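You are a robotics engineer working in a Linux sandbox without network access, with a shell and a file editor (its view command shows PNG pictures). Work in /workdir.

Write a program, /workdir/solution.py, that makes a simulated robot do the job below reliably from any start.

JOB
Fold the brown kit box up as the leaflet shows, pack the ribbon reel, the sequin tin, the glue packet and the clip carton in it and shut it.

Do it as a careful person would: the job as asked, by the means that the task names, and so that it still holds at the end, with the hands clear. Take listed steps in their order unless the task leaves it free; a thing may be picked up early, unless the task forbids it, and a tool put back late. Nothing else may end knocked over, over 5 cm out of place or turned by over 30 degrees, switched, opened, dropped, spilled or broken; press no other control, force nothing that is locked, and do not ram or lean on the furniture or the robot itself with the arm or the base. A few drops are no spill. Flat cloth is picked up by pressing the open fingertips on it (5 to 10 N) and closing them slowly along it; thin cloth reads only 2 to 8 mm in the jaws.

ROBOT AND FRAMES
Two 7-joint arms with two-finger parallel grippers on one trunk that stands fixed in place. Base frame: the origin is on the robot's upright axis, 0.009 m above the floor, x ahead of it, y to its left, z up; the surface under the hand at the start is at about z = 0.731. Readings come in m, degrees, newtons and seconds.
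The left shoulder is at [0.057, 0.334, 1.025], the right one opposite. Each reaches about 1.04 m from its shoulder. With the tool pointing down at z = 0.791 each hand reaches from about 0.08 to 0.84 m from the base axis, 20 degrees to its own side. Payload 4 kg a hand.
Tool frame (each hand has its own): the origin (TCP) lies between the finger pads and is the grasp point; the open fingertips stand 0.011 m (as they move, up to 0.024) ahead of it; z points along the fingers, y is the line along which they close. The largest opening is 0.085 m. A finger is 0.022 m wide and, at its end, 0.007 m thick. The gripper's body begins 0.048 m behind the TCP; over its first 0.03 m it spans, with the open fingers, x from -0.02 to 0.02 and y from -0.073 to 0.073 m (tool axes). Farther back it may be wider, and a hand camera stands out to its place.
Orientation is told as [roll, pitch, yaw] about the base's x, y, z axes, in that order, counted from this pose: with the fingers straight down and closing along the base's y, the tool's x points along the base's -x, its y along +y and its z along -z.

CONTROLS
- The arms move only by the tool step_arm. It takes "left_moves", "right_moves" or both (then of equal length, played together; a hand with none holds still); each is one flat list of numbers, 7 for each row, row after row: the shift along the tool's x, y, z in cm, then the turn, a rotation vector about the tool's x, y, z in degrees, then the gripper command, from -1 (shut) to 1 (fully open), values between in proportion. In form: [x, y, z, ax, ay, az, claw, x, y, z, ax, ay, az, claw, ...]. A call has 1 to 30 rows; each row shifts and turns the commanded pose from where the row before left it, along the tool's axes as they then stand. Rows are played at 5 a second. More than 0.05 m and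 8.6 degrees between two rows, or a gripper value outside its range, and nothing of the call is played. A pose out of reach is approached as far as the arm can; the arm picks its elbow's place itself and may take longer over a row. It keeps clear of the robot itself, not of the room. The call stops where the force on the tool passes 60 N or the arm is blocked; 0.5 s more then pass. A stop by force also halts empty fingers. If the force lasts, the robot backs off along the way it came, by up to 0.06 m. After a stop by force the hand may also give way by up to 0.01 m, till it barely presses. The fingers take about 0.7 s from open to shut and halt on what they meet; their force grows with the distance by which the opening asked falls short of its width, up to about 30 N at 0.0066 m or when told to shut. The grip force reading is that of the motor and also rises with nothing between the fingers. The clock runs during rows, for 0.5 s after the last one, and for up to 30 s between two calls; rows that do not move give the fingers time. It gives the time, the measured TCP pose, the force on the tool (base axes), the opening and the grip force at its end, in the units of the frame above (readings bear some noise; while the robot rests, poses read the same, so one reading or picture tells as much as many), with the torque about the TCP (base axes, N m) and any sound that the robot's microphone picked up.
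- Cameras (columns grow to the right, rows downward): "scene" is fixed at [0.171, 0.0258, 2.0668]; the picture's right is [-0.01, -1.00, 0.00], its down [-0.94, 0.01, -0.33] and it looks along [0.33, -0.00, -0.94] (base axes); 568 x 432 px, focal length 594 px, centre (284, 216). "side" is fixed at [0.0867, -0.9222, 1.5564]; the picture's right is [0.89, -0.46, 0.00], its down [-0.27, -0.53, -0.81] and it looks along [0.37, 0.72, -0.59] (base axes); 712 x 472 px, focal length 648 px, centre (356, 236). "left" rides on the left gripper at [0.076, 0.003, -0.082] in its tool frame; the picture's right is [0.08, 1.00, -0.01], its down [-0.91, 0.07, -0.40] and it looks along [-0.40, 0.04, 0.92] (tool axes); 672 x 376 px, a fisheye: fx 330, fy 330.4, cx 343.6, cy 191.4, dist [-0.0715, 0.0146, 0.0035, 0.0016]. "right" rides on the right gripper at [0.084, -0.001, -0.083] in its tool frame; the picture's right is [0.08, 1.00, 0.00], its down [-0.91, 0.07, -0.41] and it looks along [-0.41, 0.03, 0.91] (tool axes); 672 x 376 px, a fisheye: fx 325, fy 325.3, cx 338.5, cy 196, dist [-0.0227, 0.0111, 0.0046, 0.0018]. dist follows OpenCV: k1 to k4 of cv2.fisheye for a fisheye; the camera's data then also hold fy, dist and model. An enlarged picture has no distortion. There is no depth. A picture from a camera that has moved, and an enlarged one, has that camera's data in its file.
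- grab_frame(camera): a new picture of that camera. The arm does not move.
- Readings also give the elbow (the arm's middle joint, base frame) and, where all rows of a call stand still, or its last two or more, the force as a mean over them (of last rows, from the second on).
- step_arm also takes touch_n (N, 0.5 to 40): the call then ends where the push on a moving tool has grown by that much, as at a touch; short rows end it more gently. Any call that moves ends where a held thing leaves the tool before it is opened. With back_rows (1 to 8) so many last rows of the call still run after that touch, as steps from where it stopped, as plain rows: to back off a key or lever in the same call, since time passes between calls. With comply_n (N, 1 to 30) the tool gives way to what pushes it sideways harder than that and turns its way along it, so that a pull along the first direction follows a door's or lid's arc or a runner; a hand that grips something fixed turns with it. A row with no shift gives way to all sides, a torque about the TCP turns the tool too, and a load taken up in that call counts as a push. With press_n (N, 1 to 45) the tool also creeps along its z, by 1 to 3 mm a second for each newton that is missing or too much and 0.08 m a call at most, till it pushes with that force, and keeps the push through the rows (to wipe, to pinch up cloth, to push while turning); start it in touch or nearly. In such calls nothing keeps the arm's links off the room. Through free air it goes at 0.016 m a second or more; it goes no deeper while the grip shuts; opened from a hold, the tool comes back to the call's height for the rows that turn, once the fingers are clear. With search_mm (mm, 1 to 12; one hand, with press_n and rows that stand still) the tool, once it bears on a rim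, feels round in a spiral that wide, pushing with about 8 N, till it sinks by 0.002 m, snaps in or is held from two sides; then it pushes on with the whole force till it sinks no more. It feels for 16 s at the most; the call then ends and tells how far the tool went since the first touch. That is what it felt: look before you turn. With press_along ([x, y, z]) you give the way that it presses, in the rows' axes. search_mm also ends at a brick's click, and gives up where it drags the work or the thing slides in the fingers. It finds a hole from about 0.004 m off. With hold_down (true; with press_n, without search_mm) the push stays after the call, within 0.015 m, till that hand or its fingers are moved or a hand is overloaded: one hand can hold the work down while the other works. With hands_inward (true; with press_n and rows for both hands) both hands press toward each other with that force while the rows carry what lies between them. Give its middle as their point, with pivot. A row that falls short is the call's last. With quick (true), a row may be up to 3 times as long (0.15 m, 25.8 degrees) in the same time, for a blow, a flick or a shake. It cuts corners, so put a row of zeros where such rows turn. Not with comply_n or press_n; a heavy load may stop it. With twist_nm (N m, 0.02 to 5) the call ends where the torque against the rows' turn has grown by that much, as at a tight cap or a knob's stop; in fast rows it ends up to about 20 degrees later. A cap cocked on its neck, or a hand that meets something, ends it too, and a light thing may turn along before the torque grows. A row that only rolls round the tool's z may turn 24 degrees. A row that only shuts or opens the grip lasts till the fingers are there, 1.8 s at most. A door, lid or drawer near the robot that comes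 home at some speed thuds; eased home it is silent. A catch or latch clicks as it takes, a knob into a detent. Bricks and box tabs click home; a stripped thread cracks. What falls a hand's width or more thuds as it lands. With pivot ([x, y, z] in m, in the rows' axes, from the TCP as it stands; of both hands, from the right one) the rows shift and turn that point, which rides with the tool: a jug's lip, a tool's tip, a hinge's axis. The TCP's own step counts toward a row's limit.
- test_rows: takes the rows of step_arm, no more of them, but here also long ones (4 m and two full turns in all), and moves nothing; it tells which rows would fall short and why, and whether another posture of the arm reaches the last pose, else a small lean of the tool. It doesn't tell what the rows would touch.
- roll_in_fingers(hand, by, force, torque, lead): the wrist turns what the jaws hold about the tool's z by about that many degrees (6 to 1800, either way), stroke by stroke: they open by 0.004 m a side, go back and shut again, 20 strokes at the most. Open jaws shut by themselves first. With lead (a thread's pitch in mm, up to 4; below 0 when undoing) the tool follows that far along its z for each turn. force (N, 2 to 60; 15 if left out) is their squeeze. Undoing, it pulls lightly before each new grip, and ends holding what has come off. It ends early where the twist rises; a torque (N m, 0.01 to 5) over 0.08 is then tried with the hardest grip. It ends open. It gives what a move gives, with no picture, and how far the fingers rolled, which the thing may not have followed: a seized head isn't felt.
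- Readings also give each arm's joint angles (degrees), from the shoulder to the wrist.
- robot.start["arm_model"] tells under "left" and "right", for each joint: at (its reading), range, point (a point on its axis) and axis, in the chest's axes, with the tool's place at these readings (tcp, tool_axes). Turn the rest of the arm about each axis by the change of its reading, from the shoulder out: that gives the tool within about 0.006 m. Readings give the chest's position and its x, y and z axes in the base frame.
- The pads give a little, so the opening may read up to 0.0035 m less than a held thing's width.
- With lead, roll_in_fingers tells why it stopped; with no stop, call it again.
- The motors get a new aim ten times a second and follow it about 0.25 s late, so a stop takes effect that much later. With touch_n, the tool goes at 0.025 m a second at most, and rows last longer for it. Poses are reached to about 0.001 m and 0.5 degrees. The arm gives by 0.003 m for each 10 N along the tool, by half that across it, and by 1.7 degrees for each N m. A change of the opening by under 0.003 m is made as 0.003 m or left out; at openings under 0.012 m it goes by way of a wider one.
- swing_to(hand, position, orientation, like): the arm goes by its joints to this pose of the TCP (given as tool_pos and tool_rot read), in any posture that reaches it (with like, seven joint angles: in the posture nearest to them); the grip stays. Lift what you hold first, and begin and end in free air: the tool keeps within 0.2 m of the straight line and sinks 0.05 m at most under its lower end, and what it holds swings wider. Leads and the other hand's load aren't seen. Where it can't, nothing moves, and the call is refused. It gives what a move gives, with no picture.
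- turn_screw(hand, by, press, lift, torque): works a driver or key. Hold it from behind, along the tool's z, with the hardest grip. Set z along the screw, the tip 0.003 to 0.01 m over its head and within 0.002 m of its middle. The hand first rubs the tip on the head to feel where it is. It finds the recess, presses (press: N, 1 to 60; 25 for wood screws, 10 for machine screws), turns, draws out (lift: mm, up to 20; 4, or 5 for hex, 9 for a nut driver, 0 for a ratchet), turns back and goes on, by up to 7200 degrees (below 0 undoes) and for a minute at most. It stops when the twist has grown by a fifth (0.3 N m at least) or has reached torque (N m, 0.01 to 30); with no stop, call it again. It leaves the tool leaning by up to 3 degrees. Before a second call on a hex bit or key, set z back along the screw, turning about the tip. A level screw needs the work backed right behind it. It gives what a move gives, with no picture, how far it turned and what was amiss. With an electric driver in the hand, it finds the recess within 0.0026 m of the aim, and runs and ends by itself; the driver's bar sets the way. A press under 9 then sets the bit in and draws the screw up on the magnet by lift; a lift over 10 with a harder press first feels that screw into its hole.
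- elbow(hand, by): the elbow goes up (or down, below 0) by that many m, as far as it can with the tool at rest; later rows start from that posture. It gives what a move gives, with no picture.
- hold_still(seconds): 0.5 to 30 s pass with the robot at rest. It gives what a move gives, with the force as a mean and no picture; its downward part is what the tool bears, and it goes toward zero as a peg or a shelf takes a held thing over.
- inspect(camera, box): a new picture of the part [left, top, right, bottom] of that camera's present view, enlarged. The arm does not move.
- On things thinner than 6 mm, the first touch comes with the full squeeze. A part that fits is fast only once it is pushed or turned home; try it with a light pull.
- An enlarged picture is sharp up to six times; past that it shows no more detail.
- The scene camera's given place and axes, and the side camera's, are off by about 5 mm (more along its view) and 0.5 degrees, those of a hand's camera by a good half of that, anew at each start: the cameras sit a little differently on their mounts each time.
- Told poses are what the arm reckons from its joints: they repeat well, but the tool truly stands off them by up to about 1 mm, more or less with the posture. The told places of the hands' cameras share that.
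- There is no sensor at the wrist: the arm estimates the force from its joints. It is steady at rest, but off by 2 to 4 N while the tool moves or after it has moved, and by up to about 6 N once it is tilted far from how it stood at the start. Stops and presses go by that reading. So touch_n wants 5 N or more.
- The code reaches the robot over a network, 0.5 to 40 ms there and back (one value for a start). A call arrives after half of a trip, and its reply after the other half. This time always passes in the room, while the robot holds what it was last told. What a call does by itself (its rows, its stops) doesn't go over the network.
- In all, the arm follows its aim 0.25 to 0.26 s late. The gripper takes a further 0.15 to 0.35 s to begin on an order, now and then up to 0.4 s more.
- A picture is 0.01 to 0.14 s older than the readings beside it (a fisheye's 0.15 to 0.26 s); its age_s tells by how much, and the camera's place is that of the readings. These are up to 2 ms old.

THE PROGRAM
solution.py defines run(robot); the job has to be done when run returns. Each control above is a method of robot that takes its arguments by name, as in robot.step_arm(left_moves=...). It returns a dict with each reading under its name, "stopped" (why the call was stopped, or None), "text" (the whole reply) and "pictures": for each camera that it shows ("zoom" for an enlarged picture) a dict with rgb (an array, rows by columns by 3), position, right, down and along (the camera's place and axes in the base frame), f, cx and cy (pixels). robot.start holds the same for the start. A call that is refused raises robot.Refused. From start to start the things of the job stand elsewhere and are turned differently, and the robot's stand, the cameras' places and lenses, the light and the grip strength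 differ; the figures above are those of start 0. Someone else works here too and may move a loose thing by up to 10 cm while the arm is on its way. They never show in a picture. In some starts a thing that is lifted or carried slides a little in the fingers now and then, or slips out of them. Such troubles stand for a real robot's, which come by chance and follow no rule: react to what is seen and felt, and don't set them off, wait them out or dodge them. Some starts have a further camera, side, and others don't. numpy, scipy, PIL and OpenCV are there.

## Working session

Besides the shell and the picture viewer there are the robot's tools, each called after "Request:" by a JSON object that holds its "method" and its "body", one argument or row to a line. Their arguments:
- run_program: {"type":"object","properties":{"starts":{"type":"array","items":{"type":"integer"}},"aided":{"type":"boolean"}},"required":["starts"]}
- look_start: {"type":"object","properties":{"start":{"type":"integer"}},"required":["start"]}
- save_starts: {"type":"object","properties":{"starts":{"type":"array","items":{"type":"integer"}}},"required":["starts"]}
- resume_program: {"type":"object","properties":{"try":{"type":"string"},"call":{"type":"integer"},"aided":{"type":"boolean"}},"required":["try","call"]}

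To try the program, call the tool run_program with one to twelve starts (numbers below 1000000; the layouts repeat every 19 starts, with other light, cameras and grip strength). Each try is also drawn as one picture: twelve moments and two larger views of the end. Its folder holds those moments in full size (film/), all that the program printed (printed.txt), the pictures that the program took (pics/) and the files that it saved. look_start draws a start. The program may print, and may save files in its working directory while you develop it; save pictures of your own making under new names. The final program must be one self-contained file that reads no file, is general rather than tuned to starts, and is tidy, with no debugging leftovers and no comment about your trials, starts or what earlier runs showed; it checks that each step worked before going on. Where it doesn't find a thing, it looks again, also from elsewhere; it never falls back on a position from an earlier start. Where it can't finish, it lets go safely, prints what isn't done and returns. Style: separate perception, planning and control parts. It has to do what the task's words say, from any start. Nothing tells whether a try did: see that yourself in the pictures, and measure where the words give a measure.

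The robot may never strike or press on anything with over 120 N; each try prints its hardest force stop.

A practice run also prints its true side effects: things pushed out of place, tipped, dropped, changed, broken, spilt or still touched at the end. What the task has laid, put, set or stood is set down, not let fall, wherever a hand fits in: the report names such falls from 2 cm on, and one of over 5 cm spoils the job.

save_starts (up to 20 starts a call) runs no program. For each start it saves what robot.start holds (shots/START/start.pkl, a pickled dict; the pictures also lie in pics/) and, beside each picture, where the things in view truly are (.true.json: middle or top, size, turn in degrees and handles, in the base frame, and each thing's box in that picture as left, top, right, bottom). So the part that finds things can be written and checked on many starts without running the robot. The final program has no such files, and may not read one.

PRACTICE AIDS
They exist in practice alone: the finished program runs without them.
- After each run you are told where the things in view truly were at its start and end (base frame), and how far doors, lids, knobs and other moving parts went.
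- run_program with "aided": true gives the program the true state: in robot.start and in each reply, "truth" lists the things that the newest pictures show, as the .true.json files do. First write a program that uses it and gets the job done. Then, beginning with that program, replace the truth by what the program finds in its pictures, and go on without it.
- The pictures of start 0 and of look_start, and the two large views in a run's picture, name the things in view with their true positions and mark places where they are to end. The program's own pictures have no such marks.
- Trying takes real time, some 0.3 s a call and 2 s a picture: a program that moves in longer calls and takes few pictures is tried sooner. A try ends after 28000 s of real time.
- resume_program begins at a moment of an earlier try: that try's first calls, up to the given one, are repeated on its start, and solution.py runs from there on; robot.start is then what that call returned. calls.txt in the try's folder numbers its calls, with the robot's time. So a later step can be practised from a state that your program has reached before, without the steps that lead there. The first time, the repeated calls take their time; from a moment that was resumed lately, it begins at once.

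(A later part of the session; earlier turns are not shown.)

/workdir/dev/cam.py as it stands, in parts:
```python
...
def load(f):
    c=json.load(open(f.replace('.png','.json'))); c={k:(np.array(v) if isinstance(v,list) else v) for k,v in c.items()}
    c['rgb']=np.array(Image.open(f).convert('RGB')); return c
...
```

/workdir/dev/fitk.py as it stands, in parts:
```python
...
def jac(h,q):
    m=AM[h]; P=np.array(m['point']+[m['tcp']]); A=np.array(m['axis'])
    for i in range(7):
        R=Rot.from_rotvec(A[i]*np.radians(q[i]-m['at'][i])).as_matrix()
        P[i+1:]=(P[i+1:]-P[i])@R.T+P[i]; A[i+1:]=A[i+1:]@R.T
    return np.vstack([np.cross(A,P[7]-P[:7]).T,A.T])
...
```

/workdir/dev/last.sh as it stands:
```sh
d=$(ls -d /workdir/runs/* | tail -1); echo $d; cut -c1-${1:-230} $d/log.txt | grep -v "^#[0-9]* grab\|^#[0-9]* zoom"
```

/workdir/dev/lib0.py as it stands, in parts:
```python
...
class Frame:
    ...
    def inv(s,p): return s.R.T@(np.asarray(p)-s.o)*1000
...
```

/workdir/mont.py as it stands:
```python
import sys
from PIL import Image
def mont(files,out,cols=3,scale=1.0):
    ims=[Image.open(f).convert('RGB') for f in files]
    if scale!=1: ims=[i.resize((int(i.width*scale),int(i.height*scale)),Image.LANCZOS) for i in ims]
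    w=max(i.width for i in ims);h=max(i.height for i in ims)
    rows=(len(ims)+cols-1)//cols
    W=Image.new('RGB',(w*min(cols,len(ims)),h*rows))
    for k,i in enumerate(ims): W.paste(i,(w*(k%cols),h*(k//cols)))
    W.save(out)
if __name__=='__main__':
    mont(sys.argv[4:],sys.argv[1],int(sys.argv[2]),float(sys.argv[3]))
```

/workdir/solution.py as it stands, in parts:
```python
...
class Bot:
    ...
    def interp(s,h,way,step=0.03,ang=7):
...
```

```bash
cd /workdir && mkdir -p src && cat > src/a_base.py <<'E'
"""Fold a roll-end kit box from its flat blank, pack four things in it and shut it.

Lengths are in mm, angles in degrees and forces in N, except at the robot's own interface.
"""
from collections import namedtuple

import cv2
import numpy as np
from scipy import ndimage, optimize
from scipy.spatial.transform import Rotation

# ======================================================================== geometry

HANDS = ('left', 'right')
UP = np.array([0.0, 0.0, 1.0])
FINGERS_DOWN = np.diag([-1.0, 1.0, -1.0])

# A waypoint: the point midway between the fingertips, the tool's axes, the opening and the force to exert there.
Way = namedtuple('Way', 'tip axes width push')


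class Trouble(Exception):
    """A step that could not be done."""


def sin(deg):
    return np.sin(np.radians(deg))


def cos(deg):
    return np.cos(np.radians(deg))


def turn(axis, deg):
    axis = np.asarray(axis, float)
    return Rotation.from_rotvec(axis / np.linalg.norm(axis) * np.radians(deg)).as_matrix()


def wrap(deg, period=360):
    return (deg + period / 2) % period - period / 2


def sweep(first, last, step):
    return np.linspace(first, last, int(np.ceil(abs(last - first) / step)) + 1)


def other(hand):
    return 'left' if hand == 'right' else 'right'


class Frame:
    """A level frame (u, v, w) that lies on the table."""

    def __init__(self, x, y, z, yaw):
        self.origin = np.array([x, y, z], float)
        self.yaw = float(yaw)
        self.axes = turn(UP, yaw)

    def world(self, local):
        return self.origin + np.asarray(local, float) @ self.axes.T

    def local(self, world):
        return (np.asarray(world, float) - self.origin) @ self.axes

    def tool(self, yaw, lean_u=0, lean_v=0):
        """Axes of a tool that points down, with its wrist leaning toward +u and +v."""
        return self.axes @ turn([0, 1, 0], lean_u) @ turn([1, 0, 0], -lean_v) @ turn(UP, yaw) @ FINGERS_DOWN

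    def way(self, tip, axes, width=0, push=(0, 0, 0)):
        return Way(self.world(tip), axes, width, self.axes @ np.asarray(push, float))


E
cat > src/d_arms.py <<'E'
# ======================================================================== control

SHOULDER = {'left': np.array([57.0, 334.0, 1025.0]), 'right': np.array([57.0, -334.0, 1025.0])}
FINGER = 7.0


def tip_length(width):
    """How far the fingertips stand ahead of the TCP at this opening."""
    return -32.94 + np.sqrt(57.15 ** 2 - (width / 2 - 4.9) ** 2)


def give(hand, tip):
    """The arm's compliance at this place, in mm/N."""
    out = (tip - SHOULDER[hand]) * [1, 1, 0]
    reach = np.linalg.norm(out)
    axes = np.column_stack([out / reach, np.cross(UP, out / reach), UP])
    scale = reach / 600
    return axes @ np.array([[0.62, 0, 0.22 * scale], [0, 0.8 * scale, 0], [0.22 * scale, 0, 0.58 * scale ** 2]]) @ axes.T


class Arms:
    """Moves both hands through absolute waypoints."""

    def __init__(self, robot):
        self.robot = robot
        self.reading = robot.start
        self.aim = {hand: self.pose(hand) for hand in HANDS}
        self.opening = {hand: self.width(hand) for hand in HANDS}

    def pose(self, hand):
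        axes = Rotation.from_euler('xyz', self.reading[hand + '_tool_rot'], degrees=True).as_matrix() @ FINGERS_DOWN
        return 1000 * np.array(self.reading[hand + '_tool_pos']), axes

    def width(self, hand):
        return float(np.clip(1000 * self.reading[hand + '_width'], 0, 85))

    def force(self, hand):
        return np.array(self.reading[hand + '_wrist_force'])

    def tip(self, hand):
        place, axes = self.pose(hand)
        return place + axes[:, 2] * tip_length(self.width(hand))

    def _poses(self, hand, ways, step, spin):
        """TCP poses and openings, one for each row, along the waypoints."""
        (place, axes), poses = self.aim[hand], []
        for way in ways:
            goal = way.tip - way.axes[:, 2] * tip_length(way.width) + give(hand, way.tip) @ way.push
            twist = Rotation.from_matrix(axes.T @ way.axes).as_rotvec()
            rows = int(max(np.linalg.norm(goal - place) / step, np.degrees(np.linalg.norm(twist)) / spin)) + 1
            for part in np.arange(1, rows + 1) / rows:
                poses.append((place + (goal - place) * part, axes @ Rotation.from_rotvec(twist * part).as_matrix(), way.width))
            place, axes = goal, way.axes
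        return poses

    def _rows(self, hand, poses):
        (place, axes), rows = self.aim[hand], []
        for goal, goal_axes, width in poses:
            rows += [*(axes.T @ (goal - place) / 10), *Rotation.from_matrix(axes.T @ goal_axes).as_rotvec(degrees=True), width / 42.5 - 1]
            place, axes = goal, goal_axes
        return [float(number) for number in rows]

    def move(self, paths, step=45, spin=8.4, **options):
        """Play a path for one hand or both; tell why it was stopped, if it was."""
        poses = {hand: self._poses(hand, ways, step, spin) for hand, ways in paths.items()}
        length = max(map(len, poses.values()))
        for first in range(0, length, 30):
            rows = {}
            for hand, whole in poses.items():
                part = (whole + whole[-1:] * (length - len(whole)))[first:first + 30]
                rows[hand + '_moves'] = self._rows(hand, part)
                self.aim[hand], self.opening[hand] = part[-1][:2], part[-1][2]
            self.reading = self.robot.step_arm(**rows, **options)
            if self.reading['stopped']:
                self.aim = {hand: self.pose(hand) for hand in HANDS}
                return self.reading['stopped']
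        return None

    def wait(self, seconds):
        self.reading = self.robot.hold_still(seconds=seconds)


E
cat > dev/h.py <<'E'
# ---- dev harness
import pickle,sys,time
LOG=open('log.txt','w')
def log(*a): print(*a,file=LOG,flush=True)
def f1(v): return ','.join('%.1f'%x for x in np.ravel(v))
class DEV: n=0; F=None; arms=None; T={}; hist=[]; z=730.8
class Spy:
    def __init__(s,r): s.r=r; s.start=r.start; s.Refused=r.Refused
    def __getattr__(s,name):
        def call(**kw):
            r=getattr(s.r,name)(**kw); DEV.n+=1
            fr=sys._getframe(1)
            while fr.f_code.co_name in('move','wait','go','picture','zoom','truth','zoom_at','tframe','<listcomp>','<dictcomp>','look') and fr.f_back: fr=fr.f_back
            o=f'#{DEV.n} {fr.f_code.co_name}'
            if name in('step_arm','hold_still','swing_to') and DEV.arms:
                a=DEV.arms; old=a.reading; a.reading=r
                DEV.hist.append(('',{h:(p/1000,R) for h,(p,R) in a.aim.items()},{k:v for k,v in r.items() if k not in('pictures','truth')}))
                for h in HANDS:
                    if h+'_moves' in kw or name=='hold_still':
                        F=DEV.F or Frame(0,0,0,0); e=(a.pose(h)[0]-a.aim[h][0])@F.axes; f=-a.force(h)@F.axes
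                        o+=f" |{h[0]} {f1(F.local(a.tip(h)))}"
                        if np.linalg.norm(e)>1.5: o+=f" e={f1(e)} f={f1(f)}"
                        if a.width(h)>.5: o+=f" w={a.width(h):.1f}"
                        if np.linalg.norm(e)>5 and np.linalg.norm(f)<4 and not r['stopped']: o+=' SHORT'+str(np.round(r[h+'_joint angles']).astype(int).tolist())
                a.reading=old
                o+=' '+(r['stopped'] or '')[:90]+''.join(f' SOUND {v}' for k,v in r.items() if ('sound' in k or 'hear' in k) and v)
            else: o+=' '+name+' '+str(kw.get('camera',''))
            if name in('grab_frame','inspect') and r.get('truth'):
                T={t['name'].replace('brown kit box ',''):t for t in r['truth']}; DEV.T=T
                o+=' T: '+', '.join(f"{k}={t['now']:.0f}" for k,t in sorted(T.items()) if 'now' in t and abs(t['now'])>1.4)
                if T.get('brown kit box',{}).get('tilt'): o+=f" tilt {T['brown kit box']['tilt']}"
            log(o); return r
        return call
PIV={'front wall':(0,86.5),'back wall':(0,-86.5),'right side':(-81.5,0),'left side':(81.5,0)}
def tframe(robot,cam='scene'):
    if cam: robot.grab_frame(camera=cam)
    T=DEV.T; A=[];B=[]; pv=dict(PIV)
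    flat=lambda n: n in T and abs(T[n]['now'])<4
    if flat('back wall'):
        pv['lid']=(0,-134.5)
        if flat('lid'): pv['lid flap']=(0,-296.7); pv['right lid wing']=(-76.5,-216.5); pv['left lid wing']=(76.5,-216.5)
    if flat('front wall'): pv['wall top']=(0,135)
    for k,m in pv.items():
        if k in T: A.append(m);B.append(T[k]['pivot'][:2])
    if 'brown kit box' in T: A.append((0,0));B.append(T['brown kit box']['centre'][:2])
    if len(A)<2: log('   frame kept'); return DEV.F
    A=np.array(A)@[1,1j];B=np.array(B)*1000@[1,1j]
    r=((B-B.mean())*np.conj(A-A.mean())).sum(); r/=abs(r); o=B.mean()-r*A.mean()
    log('   frame',f1([o.real,o.imag,np.degrees(np.angle(r))]),len(A))
    DEV.F=Frame(o.real,o.imag,DEV.z,np.degrees(np.angle(r))); return DEV.F
CAMS={'scene':{"position": [171, 25.8, 2066.8], "right": [-0.0135, -0.9999, 0.0], "down": [-0.9441, 0.0128, -0.3295], "along": [0.3295, -0.0045, -0.9442], "f": 593.5, "cx": 284.0, "cy": 216.0},'side':{"position": [86.7, -922.2, 1556.4], "right": [0.8883, -0.4592, 0.0], "down": [-0.2724, -0.5269, -0.8051], "along": [0.3697, 0.7152, -0.5931], "f": 648.4, "cx": 356.0, "cy": 236.0}}
def zoom_at(robot,c,pt,half):
    cam=CAMS[c]; d=np.asarray(pt)-np.array(cam['position']); z=d@np.array(cam['along'])
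    x=cam['cx']+cam['f']*(d@np.array(cam['right']))/z; y=cam['cy']+cam['f']*(d@np.array(cam['down']))/z; k=half*cam['f']/z
    return robot.inspect(camera=c,box=[int(round(b)) for b in[x-k,y-k*.66,x+k,y+k*.66]])
def dev_start(robot,n):
    DEV.n=n; robot=Spy(robot); DEV.arms=Arms(robot); return robot,DEV.arms
E
cat > dev/ops2.py <<'E'
def hold_ways(F,spot,R,force,side=(0,0)):
    return [F.way((*spot,3),R),F.way((*spot,3),R,0,(0,0,-force/2)),F.way((*spot,3),R,0,(0,0,-force))]
def crease(A,F,h,RR,H,n,L,spot,RH,top,dwell,pre=18):
    H=np.array(H,float);n=np.array(n,float); o=other(h)
    def pt(s,z,fn=0,fz=0): return F.way((*(H+n*(s-7)),z),RR,0,(*(n*fn),fz))
    def hd(f): return F.way((*spot,3),RH,0,(*(-n*f),-30))
    A.move({o:[F.way((*spot,75),RH),F.way((*spot,10),RH)]+hold_ways(F,spot,RH,30),h:[pt(-L-6,75),pt(-L-6,8),pt(-L-5,2)]})
    A.move({h:[pt(-L-4,0,0,-4),pt(-L,0,4,-5),pt(-L,0,12,-5),pt(-L,0,pre+2,-5)],o:[hd(0),hd(0),hd(5),hd(9)]})
    def lift(t):
        N=np.interp(t,[0,12,25,40,60],[pre,pre,10,4,0]); T=np.interp(t,[0,4,20],[0,200/L,120/L])
        return pt(-L*cos(t)-1.5*sin(t),L*sin(t)-np.interp(t,[15,40],[0,4]),N*cos(t)+T*sin(t),T*cos(t)-N*sin(t))
    ts=(0,2,5,9,14,20,26,33,40,50)
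    A.move({h:[lift(t) for t in ts],o:[hd(np.interp(t,[12,40],[9,1])) for t in ts]})
    def over(t):
        r=np.interp(t,[90,120],[L-6,L-12]); T=150/r
        return pt(-r*cos(t)-1.5*sin(t),r*sin(t)-1.5*cos(t)+1.5,T*sin(t),T*cos(t))
    A.move({h:[lift(t) for t in(60,70,80,90)]+[over(t) for t in sweep(100,top,11)]})
    if dwell: A.wait(dwell)
    A.robot.grab_frame(camera=h)
    A.move({h:[over(t) for t in sweep(top,95,16)]+[pt(-15,L-4),pt(-15,80)],o:[hd(0),F.way((*spot,5),RH),F.way((*spot,80),RH)]})
    return tframe(A.robot,h)
FOOT=np.array([(11,7),(7.5,13),(-7.5,13),(-11,7),(-11,-7),(-7.5,-13),(7.5,-13),(11,-7)])
def ear(A,F,h,RR,su,sv,spot,RH,top,dwell):
    o=other(h); H=np.array([81.5*su,82.5*sv]); a=np.array([0,sv]); b=np.array([-su,0])
    foot=FOOT@(F.axes.T@RR)[:2,:2].T
    def pt(e,z=13,gap=0,r=36):
        d=a*cos(e)+b*sin(e); n=-a*sin(e)+b*cos(e)
        return F.way((*(H+r*d-(1.5+gap+(foot@n).max())*n),z),RR)
    A.move({o:[F.way((*spot,75),RH),F.way((*spot,10),RH)]+hold_ways(F,spot,RH,15),h:[pt(0,75,14),pt(0,13,14)]})
    A.move({h:[pt(e) for e in sweep(0,top,12)]})
    if dwell: A.wait(dwell)
    A.robot.grab_frame(camera=h)
    A.move({h:[pt(e) for e in sweep(top,65,18)]+[pt(65,80)]})
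    A.move({o:[F.way((*spot,5),RH),F.way((*spot,80),RH)]})
    return tframe(A.robot,h)
E
cat > dev/e4.py <<'E'
def run(robot):
    robot,A=dev_start(robot,0); F=tframe(robot)
    G=Frame(530,100,730.8,0)
    RL=F.tool(90); 
    A.move({'left':[F.way((0,120,250),F.tool(0),85),F.way((0,120,200),RL,0)],'right':[F.way((0,-200,200),F.tool(-90),0),F.way((0,-200,200),F.tool(-179),0)]})
    RR=F.tool(-180)
    A.move({'left':[F.way((0,60,10),RL)]+hold_ways(F,(0,60),RL,8),'right':[F.way((0,-200,10),RR)]+hold_ways(F,(0,-200),RR,8)})
    A.move({'left':[G.way((0,60,3),G.tool(90),0,(-4.4,0,-8))],'right':[G.way((0,-200,3),G.tool(-180),0,(-4.4,0,-8))]},step=10)
    A.move({'left':[G.way((0,60,5),G.tool(90)),G.way((0,100,100),G.tool(90))],'right':[G.way((0,-200,5),G.tool(-180)),G.way((0,-150,100),G.tool(-180,0,-30))]})
    F=tframe(robot)
    RH=F.tool(-180,0,-30)
    F=crease(A,F,'left',F.tool(90),(-81.5,15),(1,0),47.3,(25,-25),RH,175,0)
    F=crease(A,F,'left',F.tool(90),(81.5,15),(-1,0),47.3,(-25,-25),RH,168,0)
    F=ear(A,F,'left',F.tool(90),1,1,(-25,-55),RH,160,0)
    F=ear(A,F,'left',F.tool(90),-1,1,(25,-55),RH,170,0)
    zoom_at(robot,'side',F.world((0,0,20)),200)
E
cat > mk.sh <<'E'
#!/bin/bash
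cat src/a_base.py src/d_arms.py dev/h.py dev/ops2.py "$@" > solution.py && python3 -m py_compile solution.py
E
chmod +x mk.sh && ./mk.sh dev/e4.py
```

```text
(no output)
```

Request:
{"method": "run_program", "body": {
  "starts": [0],
  "aided": true
}}

```text
start 0: the program ran to its end; ended at 54 s after 33 calls; force stops 0; side effects: none; picture: runs/017_start0/film.png
truly, at the start (base frame, m): brown kit box middle [0.594, 0.102, 0.732], turned 177.0 degrees; ribbon reel middle [0.512, 0.345, 0.74], turned -66.0 degrees; brown kit box inside top [0.594, 0.1, 0.734], turned 177.0 degrees; sequin tin middle [0.617, 0.333, 0.74], turned -93.0 degrees; glue packet middle [0.485, -0.352, 0.74], turned -113.0 degrees; clip carton middle [0.649, -0.341, 0.739], turned -75.0 degrees; brown kit box lid flap middle [0.58, -0.215, 0.732], turned to 0.0 degrees (shut 90.0, open 0.0); brown kit box right lid wing middle [0.489, -0.113, 0.732], turned to 0.0 degrees (shut 90.0, open 0.0); brown kit box lid middle [0.585, -0.114, 0.732], turned to 0.0 degrees (shut 90.0, open 0.0); brown kit box right front ear middle [0.494, 0.219, 0.732], turned to -0.0 degrees (shut 90.0, open 0.0); brown kit box left lid wing middle [0.68, -0.121, 0.732], turned to 0.0 degrees (shut 90.0, open 0.0); brown kit box right back ear middle [0.484, -0.003, 0.732], turned to 0.0 degrees (shut 90.0, open 0.0); brown kit box inner wall middle [0.602, 0.267, 0.732], turned to 0.0 degrees (shut 90.0, open 0.0); brown kit box wall top middle [0.6, 0.24, 0.732], turned to -0.0 degrees (shut 90.0, open 0.0); brown kit box back wall middle [0.589, -0.009, 0.732], turned to -0.0 degrees (shut 90.0, open 0.0); brown kit box front wall middle [0.599, 0.213, 0.732], turned to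 -0.0 degrees (shut 90.0, open 0.0)
truly, at the end (base frame, m): brown kit box middle [0.537, 0.098, 0.732], turned 180.0 degrees; ribbon reel middle [0.512, 0.345, 0.74], turned -66.0 degrees; brown kit box inside top [0.537, 0.097, 0.734], turned 180.0 degrees; sequin tin middle [0.617, 0.333, 0.74], turned -93.0 degrees; glue packet middle [0.485, -0.352, 0.74], turned -113.0 degrees; clip carton middle [0.649, -0.341, 0.739], turned -75.0 degrees; brown kit box back wall middle [0.536, -0.012, 0.732], turned to -0.0 degrees (shut 90.0, open 0.0); brown kit box right front ear middle [0.432, 0.211, 0.732], turned to 0.0 degrees (shut 90.0, open 0.0); brown kit box front wall middle [0.537, 0.209, 0.732], turned to 0.0 degrees (shut 90.0, open 0.0); brown kit box wall top middle [0.538, 0.236, 0.732], turned to -0.0 degrees (shut 90.0, open 0.0); brown kit box inner wall middle [0.538, 0.263, 0.732], turned to -0.0 degrees (shut 90.0, open 0.0); brown kit box left back ear middle [0.642, -0.012, 0.734], turned to 0.1 degrees (shut 90.0, open 0.0); brown kit box left side middle [0.643, 0.098, 0.734], turned to 5.2 degrees (shut 90.0, open 0.0); brown kit box right side middle [0.431, 0.099, 0.732], turned to 0.0 degrees (shut 90.0, open 0.0); brown kit box right back ear middle [0.431, -0.011, 0.732], turned to 0.0 degrees (shut 90.0, open 0.0); brown kit box lid middle [0.536, -0.118, 0.732], turned to -0.0 degrees (shut 90.0, open 0.0)
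truly, parts that move: brown kit box lid flap turns from 90 (shut) to 0 (open) degrees: 0 at the start, 0 to 0.3 on the way, 0.3 at the end; brown kit box right lid wing turns from 90 (shut) to 0 (open) degrees: 0 at the start, 0 to 0 on the way, 0 at the end; brown kit box lid turns from 90 (shut) to 0 (open) degrees: 0 at the start, 0 to 0 on the way, -0 at the end; brown kit box right front ear turns from 90 (shut) to 0 (open) degrees: -0 at the start, -0 to -0 on the way, 0 at the end; brown kit box left lid wing turns from 90 (shut) to 0 (open) degrees: 0 at the start, 0 to 0 on the way, 0 at the end; brown kit box right back ear turns from 90 (shut) to 0 (open) degrees: 0 at the start, 0 to 0 on the way, 0 at the end; brown kit box inner wall turns from 90 (shut) to 0 (open) degrees: 0 at the start, 0 to 0 on the way, -0 at the end; brown kit box wall top turns from 90 (shut) to 0 (open) degrees: -0 at the start, -0 to -0 on the way, -0 at the end
```

```bash
cd /workdir && dev/last.sh
```

```text
bash: dev/last.sh: Permission denied
```

```bash
cd /workdir && chmod +x dev/last.sh; cat runs/017_start0/log.txt
```

```text
#1 run grab_frame scene T: 
   frame 594.0,102.2,-2.5 8
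#2 run |l -0.2,119.8,200.1 |r 0.1,-200.0,200.2 
#3 run |l 0.3,59.6,2.7 e=1.7,-0.8,3.8 f=-3.0,0.6,-7.8 |r -0.3,-199.5,2.2 e=1.2,1.2,3.5 f=-1.1,-1.8,-6.6 
#4 run |l -66.9,55.1,2.9 e=3.3,0.0,3.9 f=-7.5,0.6,-5.4 |r -57.3,-204.7,2.3 e=1.9,0.7,3.7 f=0.1,-1.3,-7.8 
#5 run |l -68.4,94.5,100.0 |r -57.2,-155.5,100.2 
#6 run grab_frame scene T: 
   frame 540.5,100.9,-1.0 7
#7 crease |l -141.5,15.0,2.0 |r 24.6,-24.1,3.0 e=4.8,5.1,20.3 f=0.6,-0.4,-27.1 
#8 crease |l -132.7,15.3,-0.1 e=-7.8,0.5,-1.3 f=10.6,-0.7,-1.6 |r 24.6,-24.3,3.0 e=11.0,3.8,21.9 f=-5.5,-0.6,-28.2 
#9 crease |l -118.5,14.8,33.2 |r 24.6,-24.2,2.9 e=5.4,4.9,20.4 f=0.4,1.0,-29.1 
#10 crease |l -55.0,14.5,4.1 
#11 crease grab_frame left T: 
#12 crease |l -104.2,14.6,79.4 |r 24.5,-24.9,79.9 
#13 crease grab_frame left T: 
   frame 540.9,100.5,-0.8 7
#14 crease |l 139.8,15.2,2.5 |r -26.7,-23.6,3.1 e=3.0,5.6,18.1 f=2.4,-1.7,-25.1 
#15 crease |l 133.0,15.8,0.0 e=10.5,2.0,8.1 f=-20.0,0.7,-3.5 |r -27.3,-24.1,2.9 e=-3.7,6.0,16.5 f=8.6,-0.2,-25.1 
#16 crease |l 117.3,14.8,31.9 |r -27.4,-23.9,2.9 e=1.7,5.5,17.8 f=4.1,0.3,-25.8 
#17 crease |l 51.7,15.2,7.4 
#18 crease grab_frame left T: left side=5
#19 crease |l 103.0,14.8,79.8 |r -25.2,-25.1,80.4 
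#20 crease grab_frame left T: left side=5
   frame 538.6,99.5,-0.3 7
#21 ear |l 109.2,118.3,12.7 |r -24.5,-54.6,3.6 e=2.8,2.3,9.0 f=1.0,-1.4,-13.2 
#22 ear |l 53.1,54.4,12.9 
#23 ear grab_frame left T: left side=5
#24 ear |l 53.6,111.8,79.9 e=-1.4,1.0,-0.1 f=-1.4,0.1,0.6 
#25 ear |r -25.3,-55.4,80.7 
#26 ear grab_frame left T: left side=5
   frame 537.6,98.5,-0.3 7
#27 ear |l -111.3,118.8,13.5 |r 25.2,-55.1,3.3 e=2.8,1.8,9.8 f=1.3,-0.7,-13.9 
#28 ear |l -60.7,50.9,13.5 e=-0.8,1.2,0.5 f=-3.6,-0.6,0.1 
#29 ear grab_frame left T: left side=5
#30 ear |l -56.3,111.2,80.4 
#31 ear |r 23.9,-55.2,80.8 
#32 ear grab_frame left T: left side=5
   frame 536.9,98.4,-0.3 7
#33 run inspect side T: left side=5
```

```bash
cd /workdir && cat > dev/e5.py <<'E'
def run(robot):
    robot,A=dev_start(robot,6); F=DEV.F=Frame(540.5,100.9,730.8,-1.0)
    RH=F.tool(-180,0,-30); RR=F.tool(90); h,o='left','right'; H=np.array([-81.5,15]); n=np.array([1.,0]); L=47.3; spot=(25,-25)
    def pt(s,z,fn=0,fz=0): return F.way((*(H+n*(s-4.5)),z),RR,0,(*(n*fn),fz))
    def hd(f): return F.way((*spot,3),RH,0,(*(-n*f),-30))
    A.move({o:[F.way((*spot,75),RH),F.way((*spot,10),RH)]+hold_ways(F,spot,RH,30),h:[pt(-L-8,75),pt(-L-8,8),pt(-L-8,2)]})
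    A.move({h:[pt(-L-6,0,0,-4),pt(-L,0,4,-5)],o:[hd(0),hd(0)]})
    A.move({h:[pt(-L,0,14,-6)],o:[hd(5)]})
    A.move({h:[pt(-L,0,28,-8)],o:[hd(9)]})
    pre=28
    def lift(t,T):
        N=pre
        return pt(-L*cos(t)-1.5*sin(t),L*sin(t),N*cos(t)+T*sin(t),T*cos(t)-N*sin(t))
    for t,T in((0,-4),(0,0),(0,3),(2,4),(5,4),(8,4),(12,4),(16,4),(20,3),(25,3),(30,3),(40,3),(50,3),(60,3),(70,3)):
        pre=np.interp(t,[10,40],[28,18])
        A.move({h:[lift(t,T)]}); robot.inspect(camera='left',box=[290,200,410,320])
    A.move({h:[pt(-L*cos(70)-5,L+15)]}); robot.grab_frame(camera='left')
    pickle.dump(DEV.hist,open('hist.pkl','wb'))
E
sed -i 's/{t\[.now.\]:.0f}" for k,t in sorted(T.items()) if .now. in t and abs(t\[.now.\])>1.4/{t['"'now'"']:.1f}" for k,t in sorted(T.items()) if '"'now'"' in t and abs(t['"'now'"'])>0.6/' dev/h.py; ./mk.sh dev/e5.py; grep -n "sorted(T" dev/h.py
```

```text
30:                o+=' T: '+', '.join(f"{k}={t['now']:.1f}" for k,t in sorted(T.items()) if 'now' in t and abs(t['now'])>0.6)
```

Request:
{"method": "resume_program", "body": {
  "try": "runs/017_start0",
  "call": 6,
  "aided": true
}}

```text
start 0: the program ran to its end; ended at 28 s after 36 calls; force stops 0; side effects: kit box is still touched; picture: runs/018_start0/film.png
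truly, at the start (base frame, m): brown kit box middle [0.594, 0.102, 0.732], turned 177.0 degrees; ribbon reel middle [0.512, 0.345, 0.74], turned -66.0 degrees; brown kit box inside top [0.594, 0.1, 0.734], turned 177.0 degrees; sequin tin middle [0.617, 0.333, 0.74], turned -93.0 degrees; glue packet middle [0.485, -0.352, 0.74], turned -113.0 degrees; clip carton middle [0.649, -0.341, 0.739], turned -75.0 degrees; brown kit box lid flap middle [0.58, -0.215, 0.732], turned to 0.0 degrees (shut 90.0, open 0.0); brown kit box right lid wing middle [0.489, -0.113, 0.732], turned to 0.0 degrees (shut 90.0, open 0.0); brown kit box lid middle [0.585, -0.114, 0.732], turned to 0.0 degrees (shut 90.0, open 0.0); brown kit box right front ear middle [0.494, 0.219, 0.732], turned to -0.0 degrees (shut 90.0, open 0.0); brown kit box left lid wing middle [0.68, -0.121, 0.732], turned to 0.0 degrees (shut 90.0, open 0.0); brown kit box right back ear middle [0.484, -0.003, 0.732], turned to 0.0 degrees (shut 90.0, open 0.0); brown kit box inner wall middle [0.602, 0.267, 0.732], turned to 0.0 degrees (shut 90.0, open 0.0); brown kit box wall top middle [0.6, 0.24, 0.732], turned to -0.0 degrees (shut 90.0, open 0.0); brown kit box back wall middle [0.589, -0.009, 0.732], turned to -0.0 degrees (shut 90.0, open 0.0); brown kit box front wall middle [0.599, 0.213, 0.732], turned to -0.0 degrees (shut 90.0, open 0.0)
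truly, at the end (base frame, m): brown kit box middle [0.545, 0.1, 0.732], turned 178.0 degrees; ribbon reel middle [0.512, 0.345, 0.74], turned -66.0 degrees; brown kit box inside top [0.545, 0.099, 0.734], turned 178.0 degrees; sequin tin middle [0.617, 0.333, 0.74], turned -93.0 degrees; glue packet middle [0.485, -0.352, 0.74], turned -113.0 degrees; clip carton middle [0.649, -0.341, 0.739], turned -75.0 degrees; brown kit box back wall middle [0.541, -0.01, 0.732], turned to 0.0 degrees (shut 90.0, open 0.0); brown kit box right side middle [0.439, 0.104, 0.735], turned to 6.5 degrees (shut 90.0, open 0.0); brown kit box left side middle [0.65, 0.097, 0.732], turned to 0.0 degrees (shut 90.0, open 0.0); brown kit box left back ear middle [0.647, -0.013, 0.732], turned to 0.0 degrees (shut 90.0, open 0.0); brown kit box right front ear middle [0.443, 0.216, 0.735], turned to 0.0 degrees (shut 90.0, open 0.0); brown kit box right back ear middle [0.436, -0.006, 0.735], turned to 0.1 degrees (shut 90.0, open 0.0); brown kit box front wall middle [0.548, 0.211, 0.732], turned to 0.1 degrees (shut 90.0, open 0.0); brown kit box left front ear middle [0.654, 0.209, 0.732], turned to 0.0 degrees (shut 90.0, open 0.0); brown kit box wall top middle [0.549, 0.238, 0.732], turned to -0.0 degrees (shut 90.0, open 0.0); brown kit box lid middle [0.538, -0.116, 0.732], turned to -0.0 degrees (shut 90.0, open 0.0)
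truly, parts that move: brown kit box lid flap turns from 90 (shut) to 0 (open) degrees: 0 at the start, 0 to 0.3 on the way, 0.3 at the end; brown kit box right lid wing turns from 90 (shut) to 0 (open) degrees: 0 at the start, 0 to 0 on the way, 0 at the end; brown kit box lid turns from 90 (shut) to 0 (open) degrees: 0 at the start, 0 to 0 on the way, -0 at the end; brown kit box right front ear turns from 90 (shut) to 0 (open) degrees: -0 at the start, -0 to -0 on the way, 0 at the end; brown kit box left lid wing turns from 90 (shut) to 0 (open) degrees: 0 at the start, 0 to 0 on the way, 0 at the end; brown kit box right back ear turns from 90 (shut) to 0 (open) degrees: 0 at the start, 0 to 0.1 on the way, 0.1 at the end; brown kit box inner wall turns from 90 (shut) to 0 (open) degrees: 0 at the start, 0 to 0 on the way, -0 at the end; brown kit box wall top turns from 90 (shut) to 0 (open) degrees: -0 at the start, -0 to -0 on the way, -0 at the end
```

```bash
cd /workdir && dev/last.sh
```

```text
/workdir/runs/018_start0
#7 run |l -142.2,15.0,2.0 |r 25.1,-23.9,2.9 e=5.2,5.1,20.2 f=0.6,0.6,-28.2 
#8 run |l -133.9,15.8,0.0 e=-2.2,0.4,0.8 f=2.4,0.1,-3.8 |r 25.1,-23.9,2.9 e=5.2,5.1,20.2 f=0.7,0.7,-28.5 
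#9 run |l -133.3,15.9,0.0 e=-7.1,0.7,-0.2 f=9.8,-1.3,-4.3 |r 25.1,-24.0,3.0 e=8.8,4.4,21.1 f=-3.5,-1.0,-26.4 
#10 run |l -129.5,16.4,0.1 e=-11.2,1.4,-1.4 f=16.4,-1.0,-5.7 |r 26.2,-25.0,3.1 e=12.5,2.9,21.9 f=-5.3,0.5,-25.4 
#11 run |l -129.0,16.4,0.1 e=-11.2,1.7,-2.4 f=16.8,-1.6,-3.2 
#12 run inspect left T: 
#13 run |l -128.8,16.4,0.2 e=-11.5,2.0,-3.4 f=16.5,-1.3,-1.4 
#14 run inspect left T: 
#15 run |l -128.6,16.6,1.0 e=-11.7,2.5,-3.5 f=16.3,-1.3,-0.7 
#16 run inspect left T: right side=1.2
#17 run |l -128.4,16.7,2.3 e=-11.6,2.5,-3.8 f=16.1,-1.6,-0.4 
#18 run inspect left T: right side=2.7
#19 run |l -127.9,16.8,4.3 e=-11.0,2.5,-3.9 f=15.7,-1.8,0.0 
#20 run inspect left T: right side=5.0
#21 run |l -127.8,16.9,6.4 e=-11.0,2.5,-3.9 f=13.9,-2.0,1.0 
#22 run inspect left T: right side=7.7
#23 run |l -127.4,17.0,9.6 e=-10.4,2.4,-3.3 f=12.7,-1.6,1.5 
#24 run inspect left T: right side=11.6
#25 run |l -127.1,17.0,11.7 e=-9.8,2.2,-3.8 f=11.1,-1.5,2.5 
#26 run inspect left T: right side=14.4
#27 run |l -126.3,16.9,14.2 e=-8.5,1.9,-3.6 f=9.9,-1.5,2.6 
#28 run inspect left T: right side=17.2
#29 run |l -125.2,16.7,18.0 e=-7.5,1.5,-3.0 f=8.9,-1.4,2.1 
#30 run inspect left T: right side=21.7
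#31 run |l -123.5,16.7,21.8 e=-6.3,1.4,-2.2 f=7.2,0.4,2.1 
#32 run inspect left T: right side=25.7
#33 run |l -115.2,15.4,29.9 
#34 run inspect left T: right side=6.5
#35 run |l -110.4,16.1,34.7 
#36 run inspect left T: right side=6.5
#37 run |l -106.4,15.9,38.0 
#38 run inspect left T: right side=6.5
#39 run |l -100.1,16.5,41.2 
#40 run inspect left T: right side=6.5
#41 run |l -107.7,15.3,62.9 
#42 run grab_frame left T: right side=6.5
```

```bash
cd /workdir && cat > dev/fitk2.py <<'E'
import pickle,sys,numpy as np
sys.path.insert(0,'dev')
from fitk import *
SH={'left':np.array([.057,.334,1.025]),'right':np.array([.057,-.334,1.025])}
np.set_printoptions(precision=2,suppress=True,linewidth=200)
for f in sys.argv[1:]:
  for h in SH:
    E=[];Fs=[];rs=[]
    for tag,cmd,r in pickle.load(open(f,'rb')):
        p=np.array(r[h+'_tool_pos']); o=(p-SH[h])*[1,1,0]; rs.append(np.linalg.norm(o)); o/=rs[-1]; A=np.c_[o,np.cross([0,0,1],o),[0,0,1]]
        E.append((p-cmd[h][0])@A*1000); Fs.append(np.array(r[h+'_wrist_force'])@A); J=jac(h,r[h+'_joint angles'])
    E=np.array(E);Fs=np.array(Fs)
    K=np.linalg.lstsq(np.c_[E,np.ones(len(E))],Fs,rcond=None)[0]
    print(f,h,'reach',np.mean(rs).round(2),'bias',K[3]); print(np.c_[np.linalg.inv(K[:3].T),A.T@(J[:3]/[1000,1000,1000,1000,200,200,200])@J[:3].T@A*1000])
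E
python3 dev/fitk2.py runs/016_start0/hist.pkl runs/018_start0/hist.pkl
```

```text
runs/016_start0/hist.pkl left reach 0.62 bias [1.61 0.35 0.51]
[[ 0.58  0.06  0.26  0.74  0.    0.26]
 [-0.01  0.96 -0.04  0.    1.04 -0.01]
 [ 0.26 -0.04  0.81  0.26 -0.01  0.43]]
runs/016_start0/hist.pkl right reach 0.68 bias [-0.55  0.86  0.05]
[[ 0.59 -0.09  0.27  0.71 -0.2   0.37]
 [-0.1   1.19 -0.1  -0.2   0.99  0.07]
 [ 0.3   0.07  0.85  0.37  0.07  0.58]]
runs/018_start0/hist.pkl left reach 0.42 bias [ 2.55  0.55 -0.98]
[[ 0.81 -0.34  0.19  0.74 -0.1   0.17]
 [ 0.81 -1.47 -0.17 -0.1   0.7  -0.02]
 [ 0.69 -1.11  0.37  0.17 -0.02  0.2 ]]
runs/018_start0/hist.pkl right reach 0.65 bias [-100.29    7.47   72.38]
[[ 1.22 -2.05  2.94  0.68 -0.27  0.36]
 [-0.94  2.69 -2.61 -0.27  0.95  0.02]
 [-0.17  0.02 -0.85  0.36  0.02  0.49]]
```

```bash
cd /workdir && python3 - <<'E'
s=open('src/d_arms.py').read()
s=s.replace("np.array([[0.62, 0, 0.22 * scale], [0, 0.8 * scale, 0], [0.22 * scale, 0, 0.58 * scale ** 2]])","np.array([[0.64, 0, 0.26], [0, 0.95 * scale, 0], [0.26, 0, 0.68 * scale ** 2]])")
open('src/d_arms.py','w').write(s)
s=open('dev/ops2.py').read()
a=s.index('def crease'); b=s.index('FOOT=')
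s=s[:a]+'''def crease(A,F,h,RR,H,n,L,spot,RH,top,dwell,pre=17):
    H=np.array(H,float);n=np.array(n,float); o=other(h)
    def pt(s,z,fn=0,fz=0): return F.way((*(H+n*s),z),RR,0,(*(n*fn),fz))
    def hd(f): return F.way((*spot,3),RH,0,(*(-n*f),-30))
    E=-L-5
    A.move({o:[F.way((*spot,75),RH),F.way((*spot,10),RH)]+hold_ways(F,spot,RH,30),h:[pt(E-7,75),pt(E-7,8),pt(E-7,2)]})
    A.move({h:[pt(E-6,0,0,-4),pt(E,0,4,-5),pt(E,0,12,-5),pt(E,0,pre+2,-5)],o:[hd(0),hd(2),hd(8),hd(13)]})
    def lift(t,N=pre):
        T=np.interp(t,[0,15],[60/L,200/L])
        return pt(-L*cos(t)-1.5*sin(t)-5,1.5+L*sin(t)-1.5*cos(t),N*cos(t)+T*sin(t),T*cos(t)-N*sin(t))
    ts=sweep(0,80,8)
    A.move({h:[lift(t) for t in ts],o:[hd(13*cos(t)+2*sin(t)) for t in ts]})
    A.robot.grab_frame(camera=h)
    def under(t,gap=0): return pt(-L*cos(t)-1.5*sin(t)-13-gap,L*sin(t)-14)
    A.move({h:[lift(80,4),pt(-L*cos(80)-12,L+6),pt(-L-20,L+6),pt(-L-20,12)],o:[hd(0)]})
    A.robot.grab_frame(camera=h)
    def over(t):
        r=L-10; T=150/r; cs,cz=np.interp(t,[130,150],[13,5]),np.interp(t,[130,150],[6,0])
        return pt(-r*cos(t)-1.5*sin(t)-cs,r*sin(t)-1.5*cos(t)+1.5-cz,T*sin(t),T*cos(t))
    A.move({h:[under(t) for t in sweep(35,90,11)]+[over(t) for t in sweep(100,top,11)]})
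    if dwell: A.wait(dwell)
    A.robot.grab_frame(camera=h)
    A.move({h:[over(t) for t in sweep(top,95,16)]+[under(75),pt(-35,80)],o:[hd(0),F.way((*spot,5),RH),F.way((*spot,80),RH)]})
    return tframe(A.robot,h)
'''+s[b:]
open('dev/ops2.py','w').write(s)
E
cat > dev/e4.py <<'E'
def run(robot):
    robot,A=dev_start(robot,6); F=DEV.F=Frame(540.5,100.9,730.8,-1.0)
    RH=F.tool(-180,0,-30)
    F=crease(A,F,'left',F.tool(90),(-81.5,10),(1,0),47.3,(35,-15),RH,175,0)
    F=crease(A,F,'left',F.tool(90),(81.5,10),(-1,0),47.3,(-30,-15),RH,168,0)
    F=ear(A,F,'left',F.tool(90),1,1,(-25,-55),RH,160,0)
    F=ear(A,F,'left',F.tool(90),-1,1,(25,-55),RH,170,0)
    zoom_at(robot,'side',F.world((0,0,20)),200)
E
./mk.sh dev/e4.py
```

```text
(no output)
```

Request:
{"method": "resume_program", "body": {
  "try": "runs/017_start0",
  "call": 6,
  "aided": true
}}

```text
start 0: the program ran to its end; ended at 51 s after 33 calls; force stops 7, the hardest at 76 N; side effects: none; picture: runs/019_start0/film.png
truly, at the start (base frame, m): brown kit box middle [0.594, 0.102, 0.732], turned 177.0 degrees; ribbon reel middle [0.512, 0.345, 0.74], turned -66.0 degrees; brown kit box inside top [0.594, 0.1, 0.734], turned 177.0 degrees; sequin tin middle [0.617, 0.333, 0.74], turned -93.0 degrees; glue packet middle [0.485, -0.352, 0.74], turned -113.0 degrees; clip carton middle [0.649, -0.341, 0.739], turned -75.0 degrees; brown kit box lid flap middle [0.58, -0.215, 0.732], turned to 0.0 degrees (shut 90.0, open 0.0); brown kit box right lid wing middle [0.489, -0.113, 0.732], turned to 0.0 degrees (shut 90.0, open 0.0); brown kit box lid middle [0.585, -0.114, 0.732], turned to 0.0 degrees (shut 90.0, open 0.0); brown kit box right front ear middle [0.494, 0.219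, 0.732], turned to -0.0 degrees (shut 90.0, open 0.0); brown kit box left lid wing middle [0.68, -0.121, 0.732], turned to 0.0 degrees (shut 90.0, open 0.0); brown kit box right back ear middle [0.484, -0.003, 0.732], turned to 0.0 degrees (shut 90.0, open 0.0); brown kit box inner wall middle [0.602, 0.267, 0.732], turned to 0.0 degrees (shut 90.0, open 0.0); brown kit box wall top middle [0.6, 0.24, 0.732], turned to -0.0 degrees (shut 90.0, open 0.0); brown kit box back wall middle [0.589, -0.009, 0.732], turned to -0.0 degrees (shut 90.0, open 0.0); brown kit box front wall middle [0.599, 0.213, 0.732], turned to -0.0 degrees (shut 90.0, open 0.0)
truly, at the end (base frame, m): brown kit box middle [0.626, 0.096, 0.732], turned 161.0 degrees; ribbon reel middle [0.512, 0.345, 0.74], turned -66.0 degrees; brown kit box inside top [0.626, 0.095, 0.734], turned 161.0 degrees; sequin tin middle [0.617, 0.333, 0.74], turned -93.0 degrees; glue packet middle [0.485, -0.352, 0.74], turned -113.0 degrees; clip carton middle [0.649, -0.341, 0.739], turned -75.0 degrees; brown kit box right front ear middle [0.573, 0.232, 0.754], turned to -14.1 degrees (shut 90.0, open 0.0); brown kit box back wall middle [0.59, -0.008, 0.732], turned to -0.0 degrees (shut 90.0, open 0.0); brown kit box right side middle [0.544, 0.125, 0.756], turned to 76.8 degrees (shut 90.0, open 0.0); brown kit box right back ear middle [0.5, 0.025, 0.753], turned to -19.4 degrees (shut 90.0, open 0.0); brown kit box left back ear middle [0.69, -0.042, 0.733], turned to 0.5 degrees (shut 90.0, open 0.0); brown kit box left side middle [0.726, 0.062, 0.732], turned to 0.9 degrees (shut 90.0, open 0.0); brown kit box front wall middle [0.662, 0.201, 0.732], turned to 0.2 degrees (shut 90.0, open 0.0);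 brown kit box wall top middle [0.671, 0.227, 0.732], turned to -0.0 degrees (shut 90.0, open 0.0); brown kit box inner wall middle [0.68, 0.253, 0.732], turned to -0.0 degrees (shut 90.0, open 0.0); brown kit box lid middle [0.556, -0.108, 0.732], turned to -0.0 degrees (shut 90.0, open 0.0)
truly, parts that move: brown kit box lid flap turns from 90 (shut) to 0 (open) degrees: 0 at the start, 0 to 0 on the way, 0 at the end; brown kit box right lid wing turns from 90 (shut) to 0 (open) degrees: 0 at the start, 0 to 0 on the way, 0 at the end; brown kit box lid turns from 90 (shut) to 0 (open) degrees: 0 at the start, 0 to 0 on the way, -0 at the end; brown kit box right front ear turns from 90 (shut) to 0 (open) degrees: -0 at the start, -32.5 to -0 on the way, -14.1 at the end; brown kit box left lid wing turns from 90 (shut) to 0 (open) degrees: 0 at the start, 0 to 0 on the way, 0 at the end; brown kit box right back ear turns from 90 (shut) to 0 (open) degrees: 0 at the start, -32.4 to 0 on the way, -19.4 at the end; brown kit box inner wall turns from 90 (shut) to 0 (open) degrees: 0 at the start, 0 to 0 on the way, -0 at the end; brown kit box wall top turns from 90 (shut) to 0 (open) degrees: -0 at the start, -0 to -0 on the way, -0 at the end
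```

```bash
cd /workdir && dev/last.sh
```

```text
/workdir/runs/019_start0
#7 crease |l -141.2,10.0,2.3 |r 34.3,-13.3,2.9 e=5.0,6.1,24.7 f=3.1,2.4,-34.5 
#8 crease |l -132.9,10.9,0.1 e=-9.6,-0.1,-2.5 f=12.9,1.1,0.3 |r 34.3,-13.4,3.0 e=15.2,3.3,27.4 f=-6.5,1.7,-32.3 
#9 crease |l -98.4,11.4,46.2 e=-2.9,-0.9,2.8 f=5.3,0.4,-7.1 |r 34.4,-13.4,2.9 e=8.3,5.1,25.5 f=0.7,2.3,-33.1 
#10 crease grab_frame left T: right side=72.7
#11 crease |l -148.1,10.1,12.8 |r 34.4,-13.3,2.9 e=5.0,6.1,24.7 f=3.9,1.9,-33.3 
#12 crease grab_frame left T: right side=34.0
#13 crease |l -58.9,10.2,16.5 e=-8.3,-0.4,12.0 f=19.4,-3.4,-29.3 
#14 crease grab_frame left T: right back ear=-32.4, right front ear=-32.5, right side=149.2
#15 crease |l -116.1,10.0,79.8 |r 33.9,-14.3,80.0 
#16 crease grab_frame left T: right back ear=-25.0, right front ear=-25.0, right side=79.1
   frame 555.6,100.6,-2.3 7
#17 crease |l 4.9,6.4,7.4 e=-135.9,-4.7,5.4 f=0.3,-1.5,3.6 |r 77.8,-29.3,16.3 e=110.7,-9.6,35.2 f=1.1,-0.3,1.1 stopped in row 6 (left hand): the force on the tool passed its limit at 66 N (the readings
#18 crease |l 48.5,-1.8,7.2 e=-72.7,-10.0,16.1 f=-3.0,-2.3,-1.9 |r 113.4,-41.1,14.4 e=134.0,-19.5,30.3 f=-3.7,-1.2,-0.8 stopped in row 3 (left hand): the force on the tool passed its limit at 70 N (the readings
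#19 crease |l 75.0,-13.5,3.0 e=-14.1,-24.1,-30.9 f=1.6,1.0,-6.4 |r 132.0,-53.4,13.0 e=160.1,-32.9,30.9 f=-7.8,-0.8,-0.4 stopped in row 3 (left hand): the force on the tool passed its limit at 76 N (the readings
#20 crease grab_frame left T: left side=0.9, right back ear=-23.0, right side=78.0
#21 crease |l 51.6,4.6,5.9 e=-98.1,-6.7,-6.2 f=-0.7,0.6,-1.9 |r 135.6,-41.1,14.7 e=164.9,-21.1,33.1 f=1.6,-1.8,0.4 stopped in row 4 (left hand): the force on the tool passed its limit at 63 N (the readings
#22 crease grab_frame left T: left side=0.9, right back ear=-22.6, right front ear=-20.9, right side=77.5
#23 crease |l 101.6,-13.4,12.3 e=51.1,-23.9,4.3 f=-2.0,1.0,-1.7 stopped in row 3 (left hand): the force on the tool passed its limit at 72 N (the readings
#24 crease grab_frame left T: left side=0.9, right back ear=-22.5, right side=77.4
#25 crease |l 44.3,8.7,6.3 e=-73.5,-2.3,-73.8 f=-0.7,-0.4,-1.8 |r 134.5,-37.4,21.1 e=157.4,-22.9,-60.4 f=0.7,0.5,-0.3 stopped in row 7 (right hand): the arm was blocked (hand on the other arm); the commanded 
#26 crease grab_frame left T: left side=0.9, right back ear=-22.4, right front ear=-20.6, right side=77.3
   frame 599.0,105.5,-6.0 6
#27 ear |l 55.1,44.5,53.5 e=-56.8,-74.2,40.4 f=1.5,-11.9,-21.0 |r 66.0,-53.5,58.4 e=88.9,4.0,66.6 f=-1.7,7.9,13.4 stopped in row 4 (left hand): the force on the tool passed its limit at 66 N (the readings
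#28 ear |l 47.5,54.5,7.0 e=-5.8,0.2,-6.0 f=-1.8,-1.0,-0.3 SHORT[2, 64, -34, 63, 34, 64, 60] 
#29 ear grab_frame left T: left side=0.9, right back ear=-22.4, right front ear=-20.6, right side=77.3
#30 ear |l 50.0,110.7,75.3 e=-4.4,-0.2,-4.7 f=-2.1,-0.3,1.5 SHORT[-4, 58, -35, 62, 31, 70, 66] 
#31 ear |r -28.3,-49.5,84.7 e=-3.5,5.5,4.7 f=1.6,-0.2,2.0 SHORT[12, 50, -22, 83, -17, 37, -12] 
#32 ear grab_frame left T: left side=0.9, right back ear=-22.4, right front ear=-20.6, right side=77.3
   frame 599.0,105.8,-6.0 6
#33 ear |l -115.8,117.4,36.6 e=-5.8,-1.4,23.6 f=11.3,-3.4,-52.1 |r 21.1,-49.6,3.5 e=-1.2,7.7,13.5 f=1.0,-0.2,-10.2 
#34 ear |l -116.1,118.1,34.5 e=-56.0,67.9,21.5 f=-0.4,0.5,0.2 stopped in row 2 (left hand): the force on the tool passed its limit at 66 N (the readings
#35 ear grab_frame left T: front wall=0.7, left side=0.9, right back ear=-19.4, right front ear=-14.5, right side=76.8
#36 ear |l -53.5,111.2,81.9 e=1.4,0.5,1.9 f=-2.6,0.0,2.0 
#37 ear |r 23.9,-54.2,77.9 e=-1.1,0.8,-2.1 f=0.7,0.7,1.0 
#38 ear grab_frame left T: left side=0.9, right back ear=-19.4, right front ear=-14.1, right side=76.8
   frame 626.1,96.4,-18.9 7
#39 run inspect side T: left side=0.9, right back ear=-19.4, right front ear=-14.1, right side=76.8
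```

```bash
cd /workdir && ls runs/019_start0/pics runs/019_start0/film | head -60 | tr '\n' ' '; python3 mont.py pics/a.png 2 1 $(ls runs/019_start0/pics/*left.png | sed -n '2,5p')
```

```text
runs/019_start0/film: 00_11s.png 01_11s.png 02_11s.png 03_17s.png 04_23s.png 05_29s.png 06_29s.png 07_35s.png 08_40s.png 09_46s.png 10_46s.png 11_51s.png  runs/019_start0/pics: 010_scene.json 010_scene.png 015_left.json 015_left.png 017_left.json 017_left.png 020_left.json 020_left.png 022_left.json 022_left.png 027_left.json 027_left.png 029_left.json 029_left.png 031_left.json 031_left.png 034_left.json 034_left.png 038_left.json 038_left.png 041_left.json 041_left.png 045_left.json 045_left.png 048_left.json 048_left.png 049_zoom.json 049_zoom.png 
```

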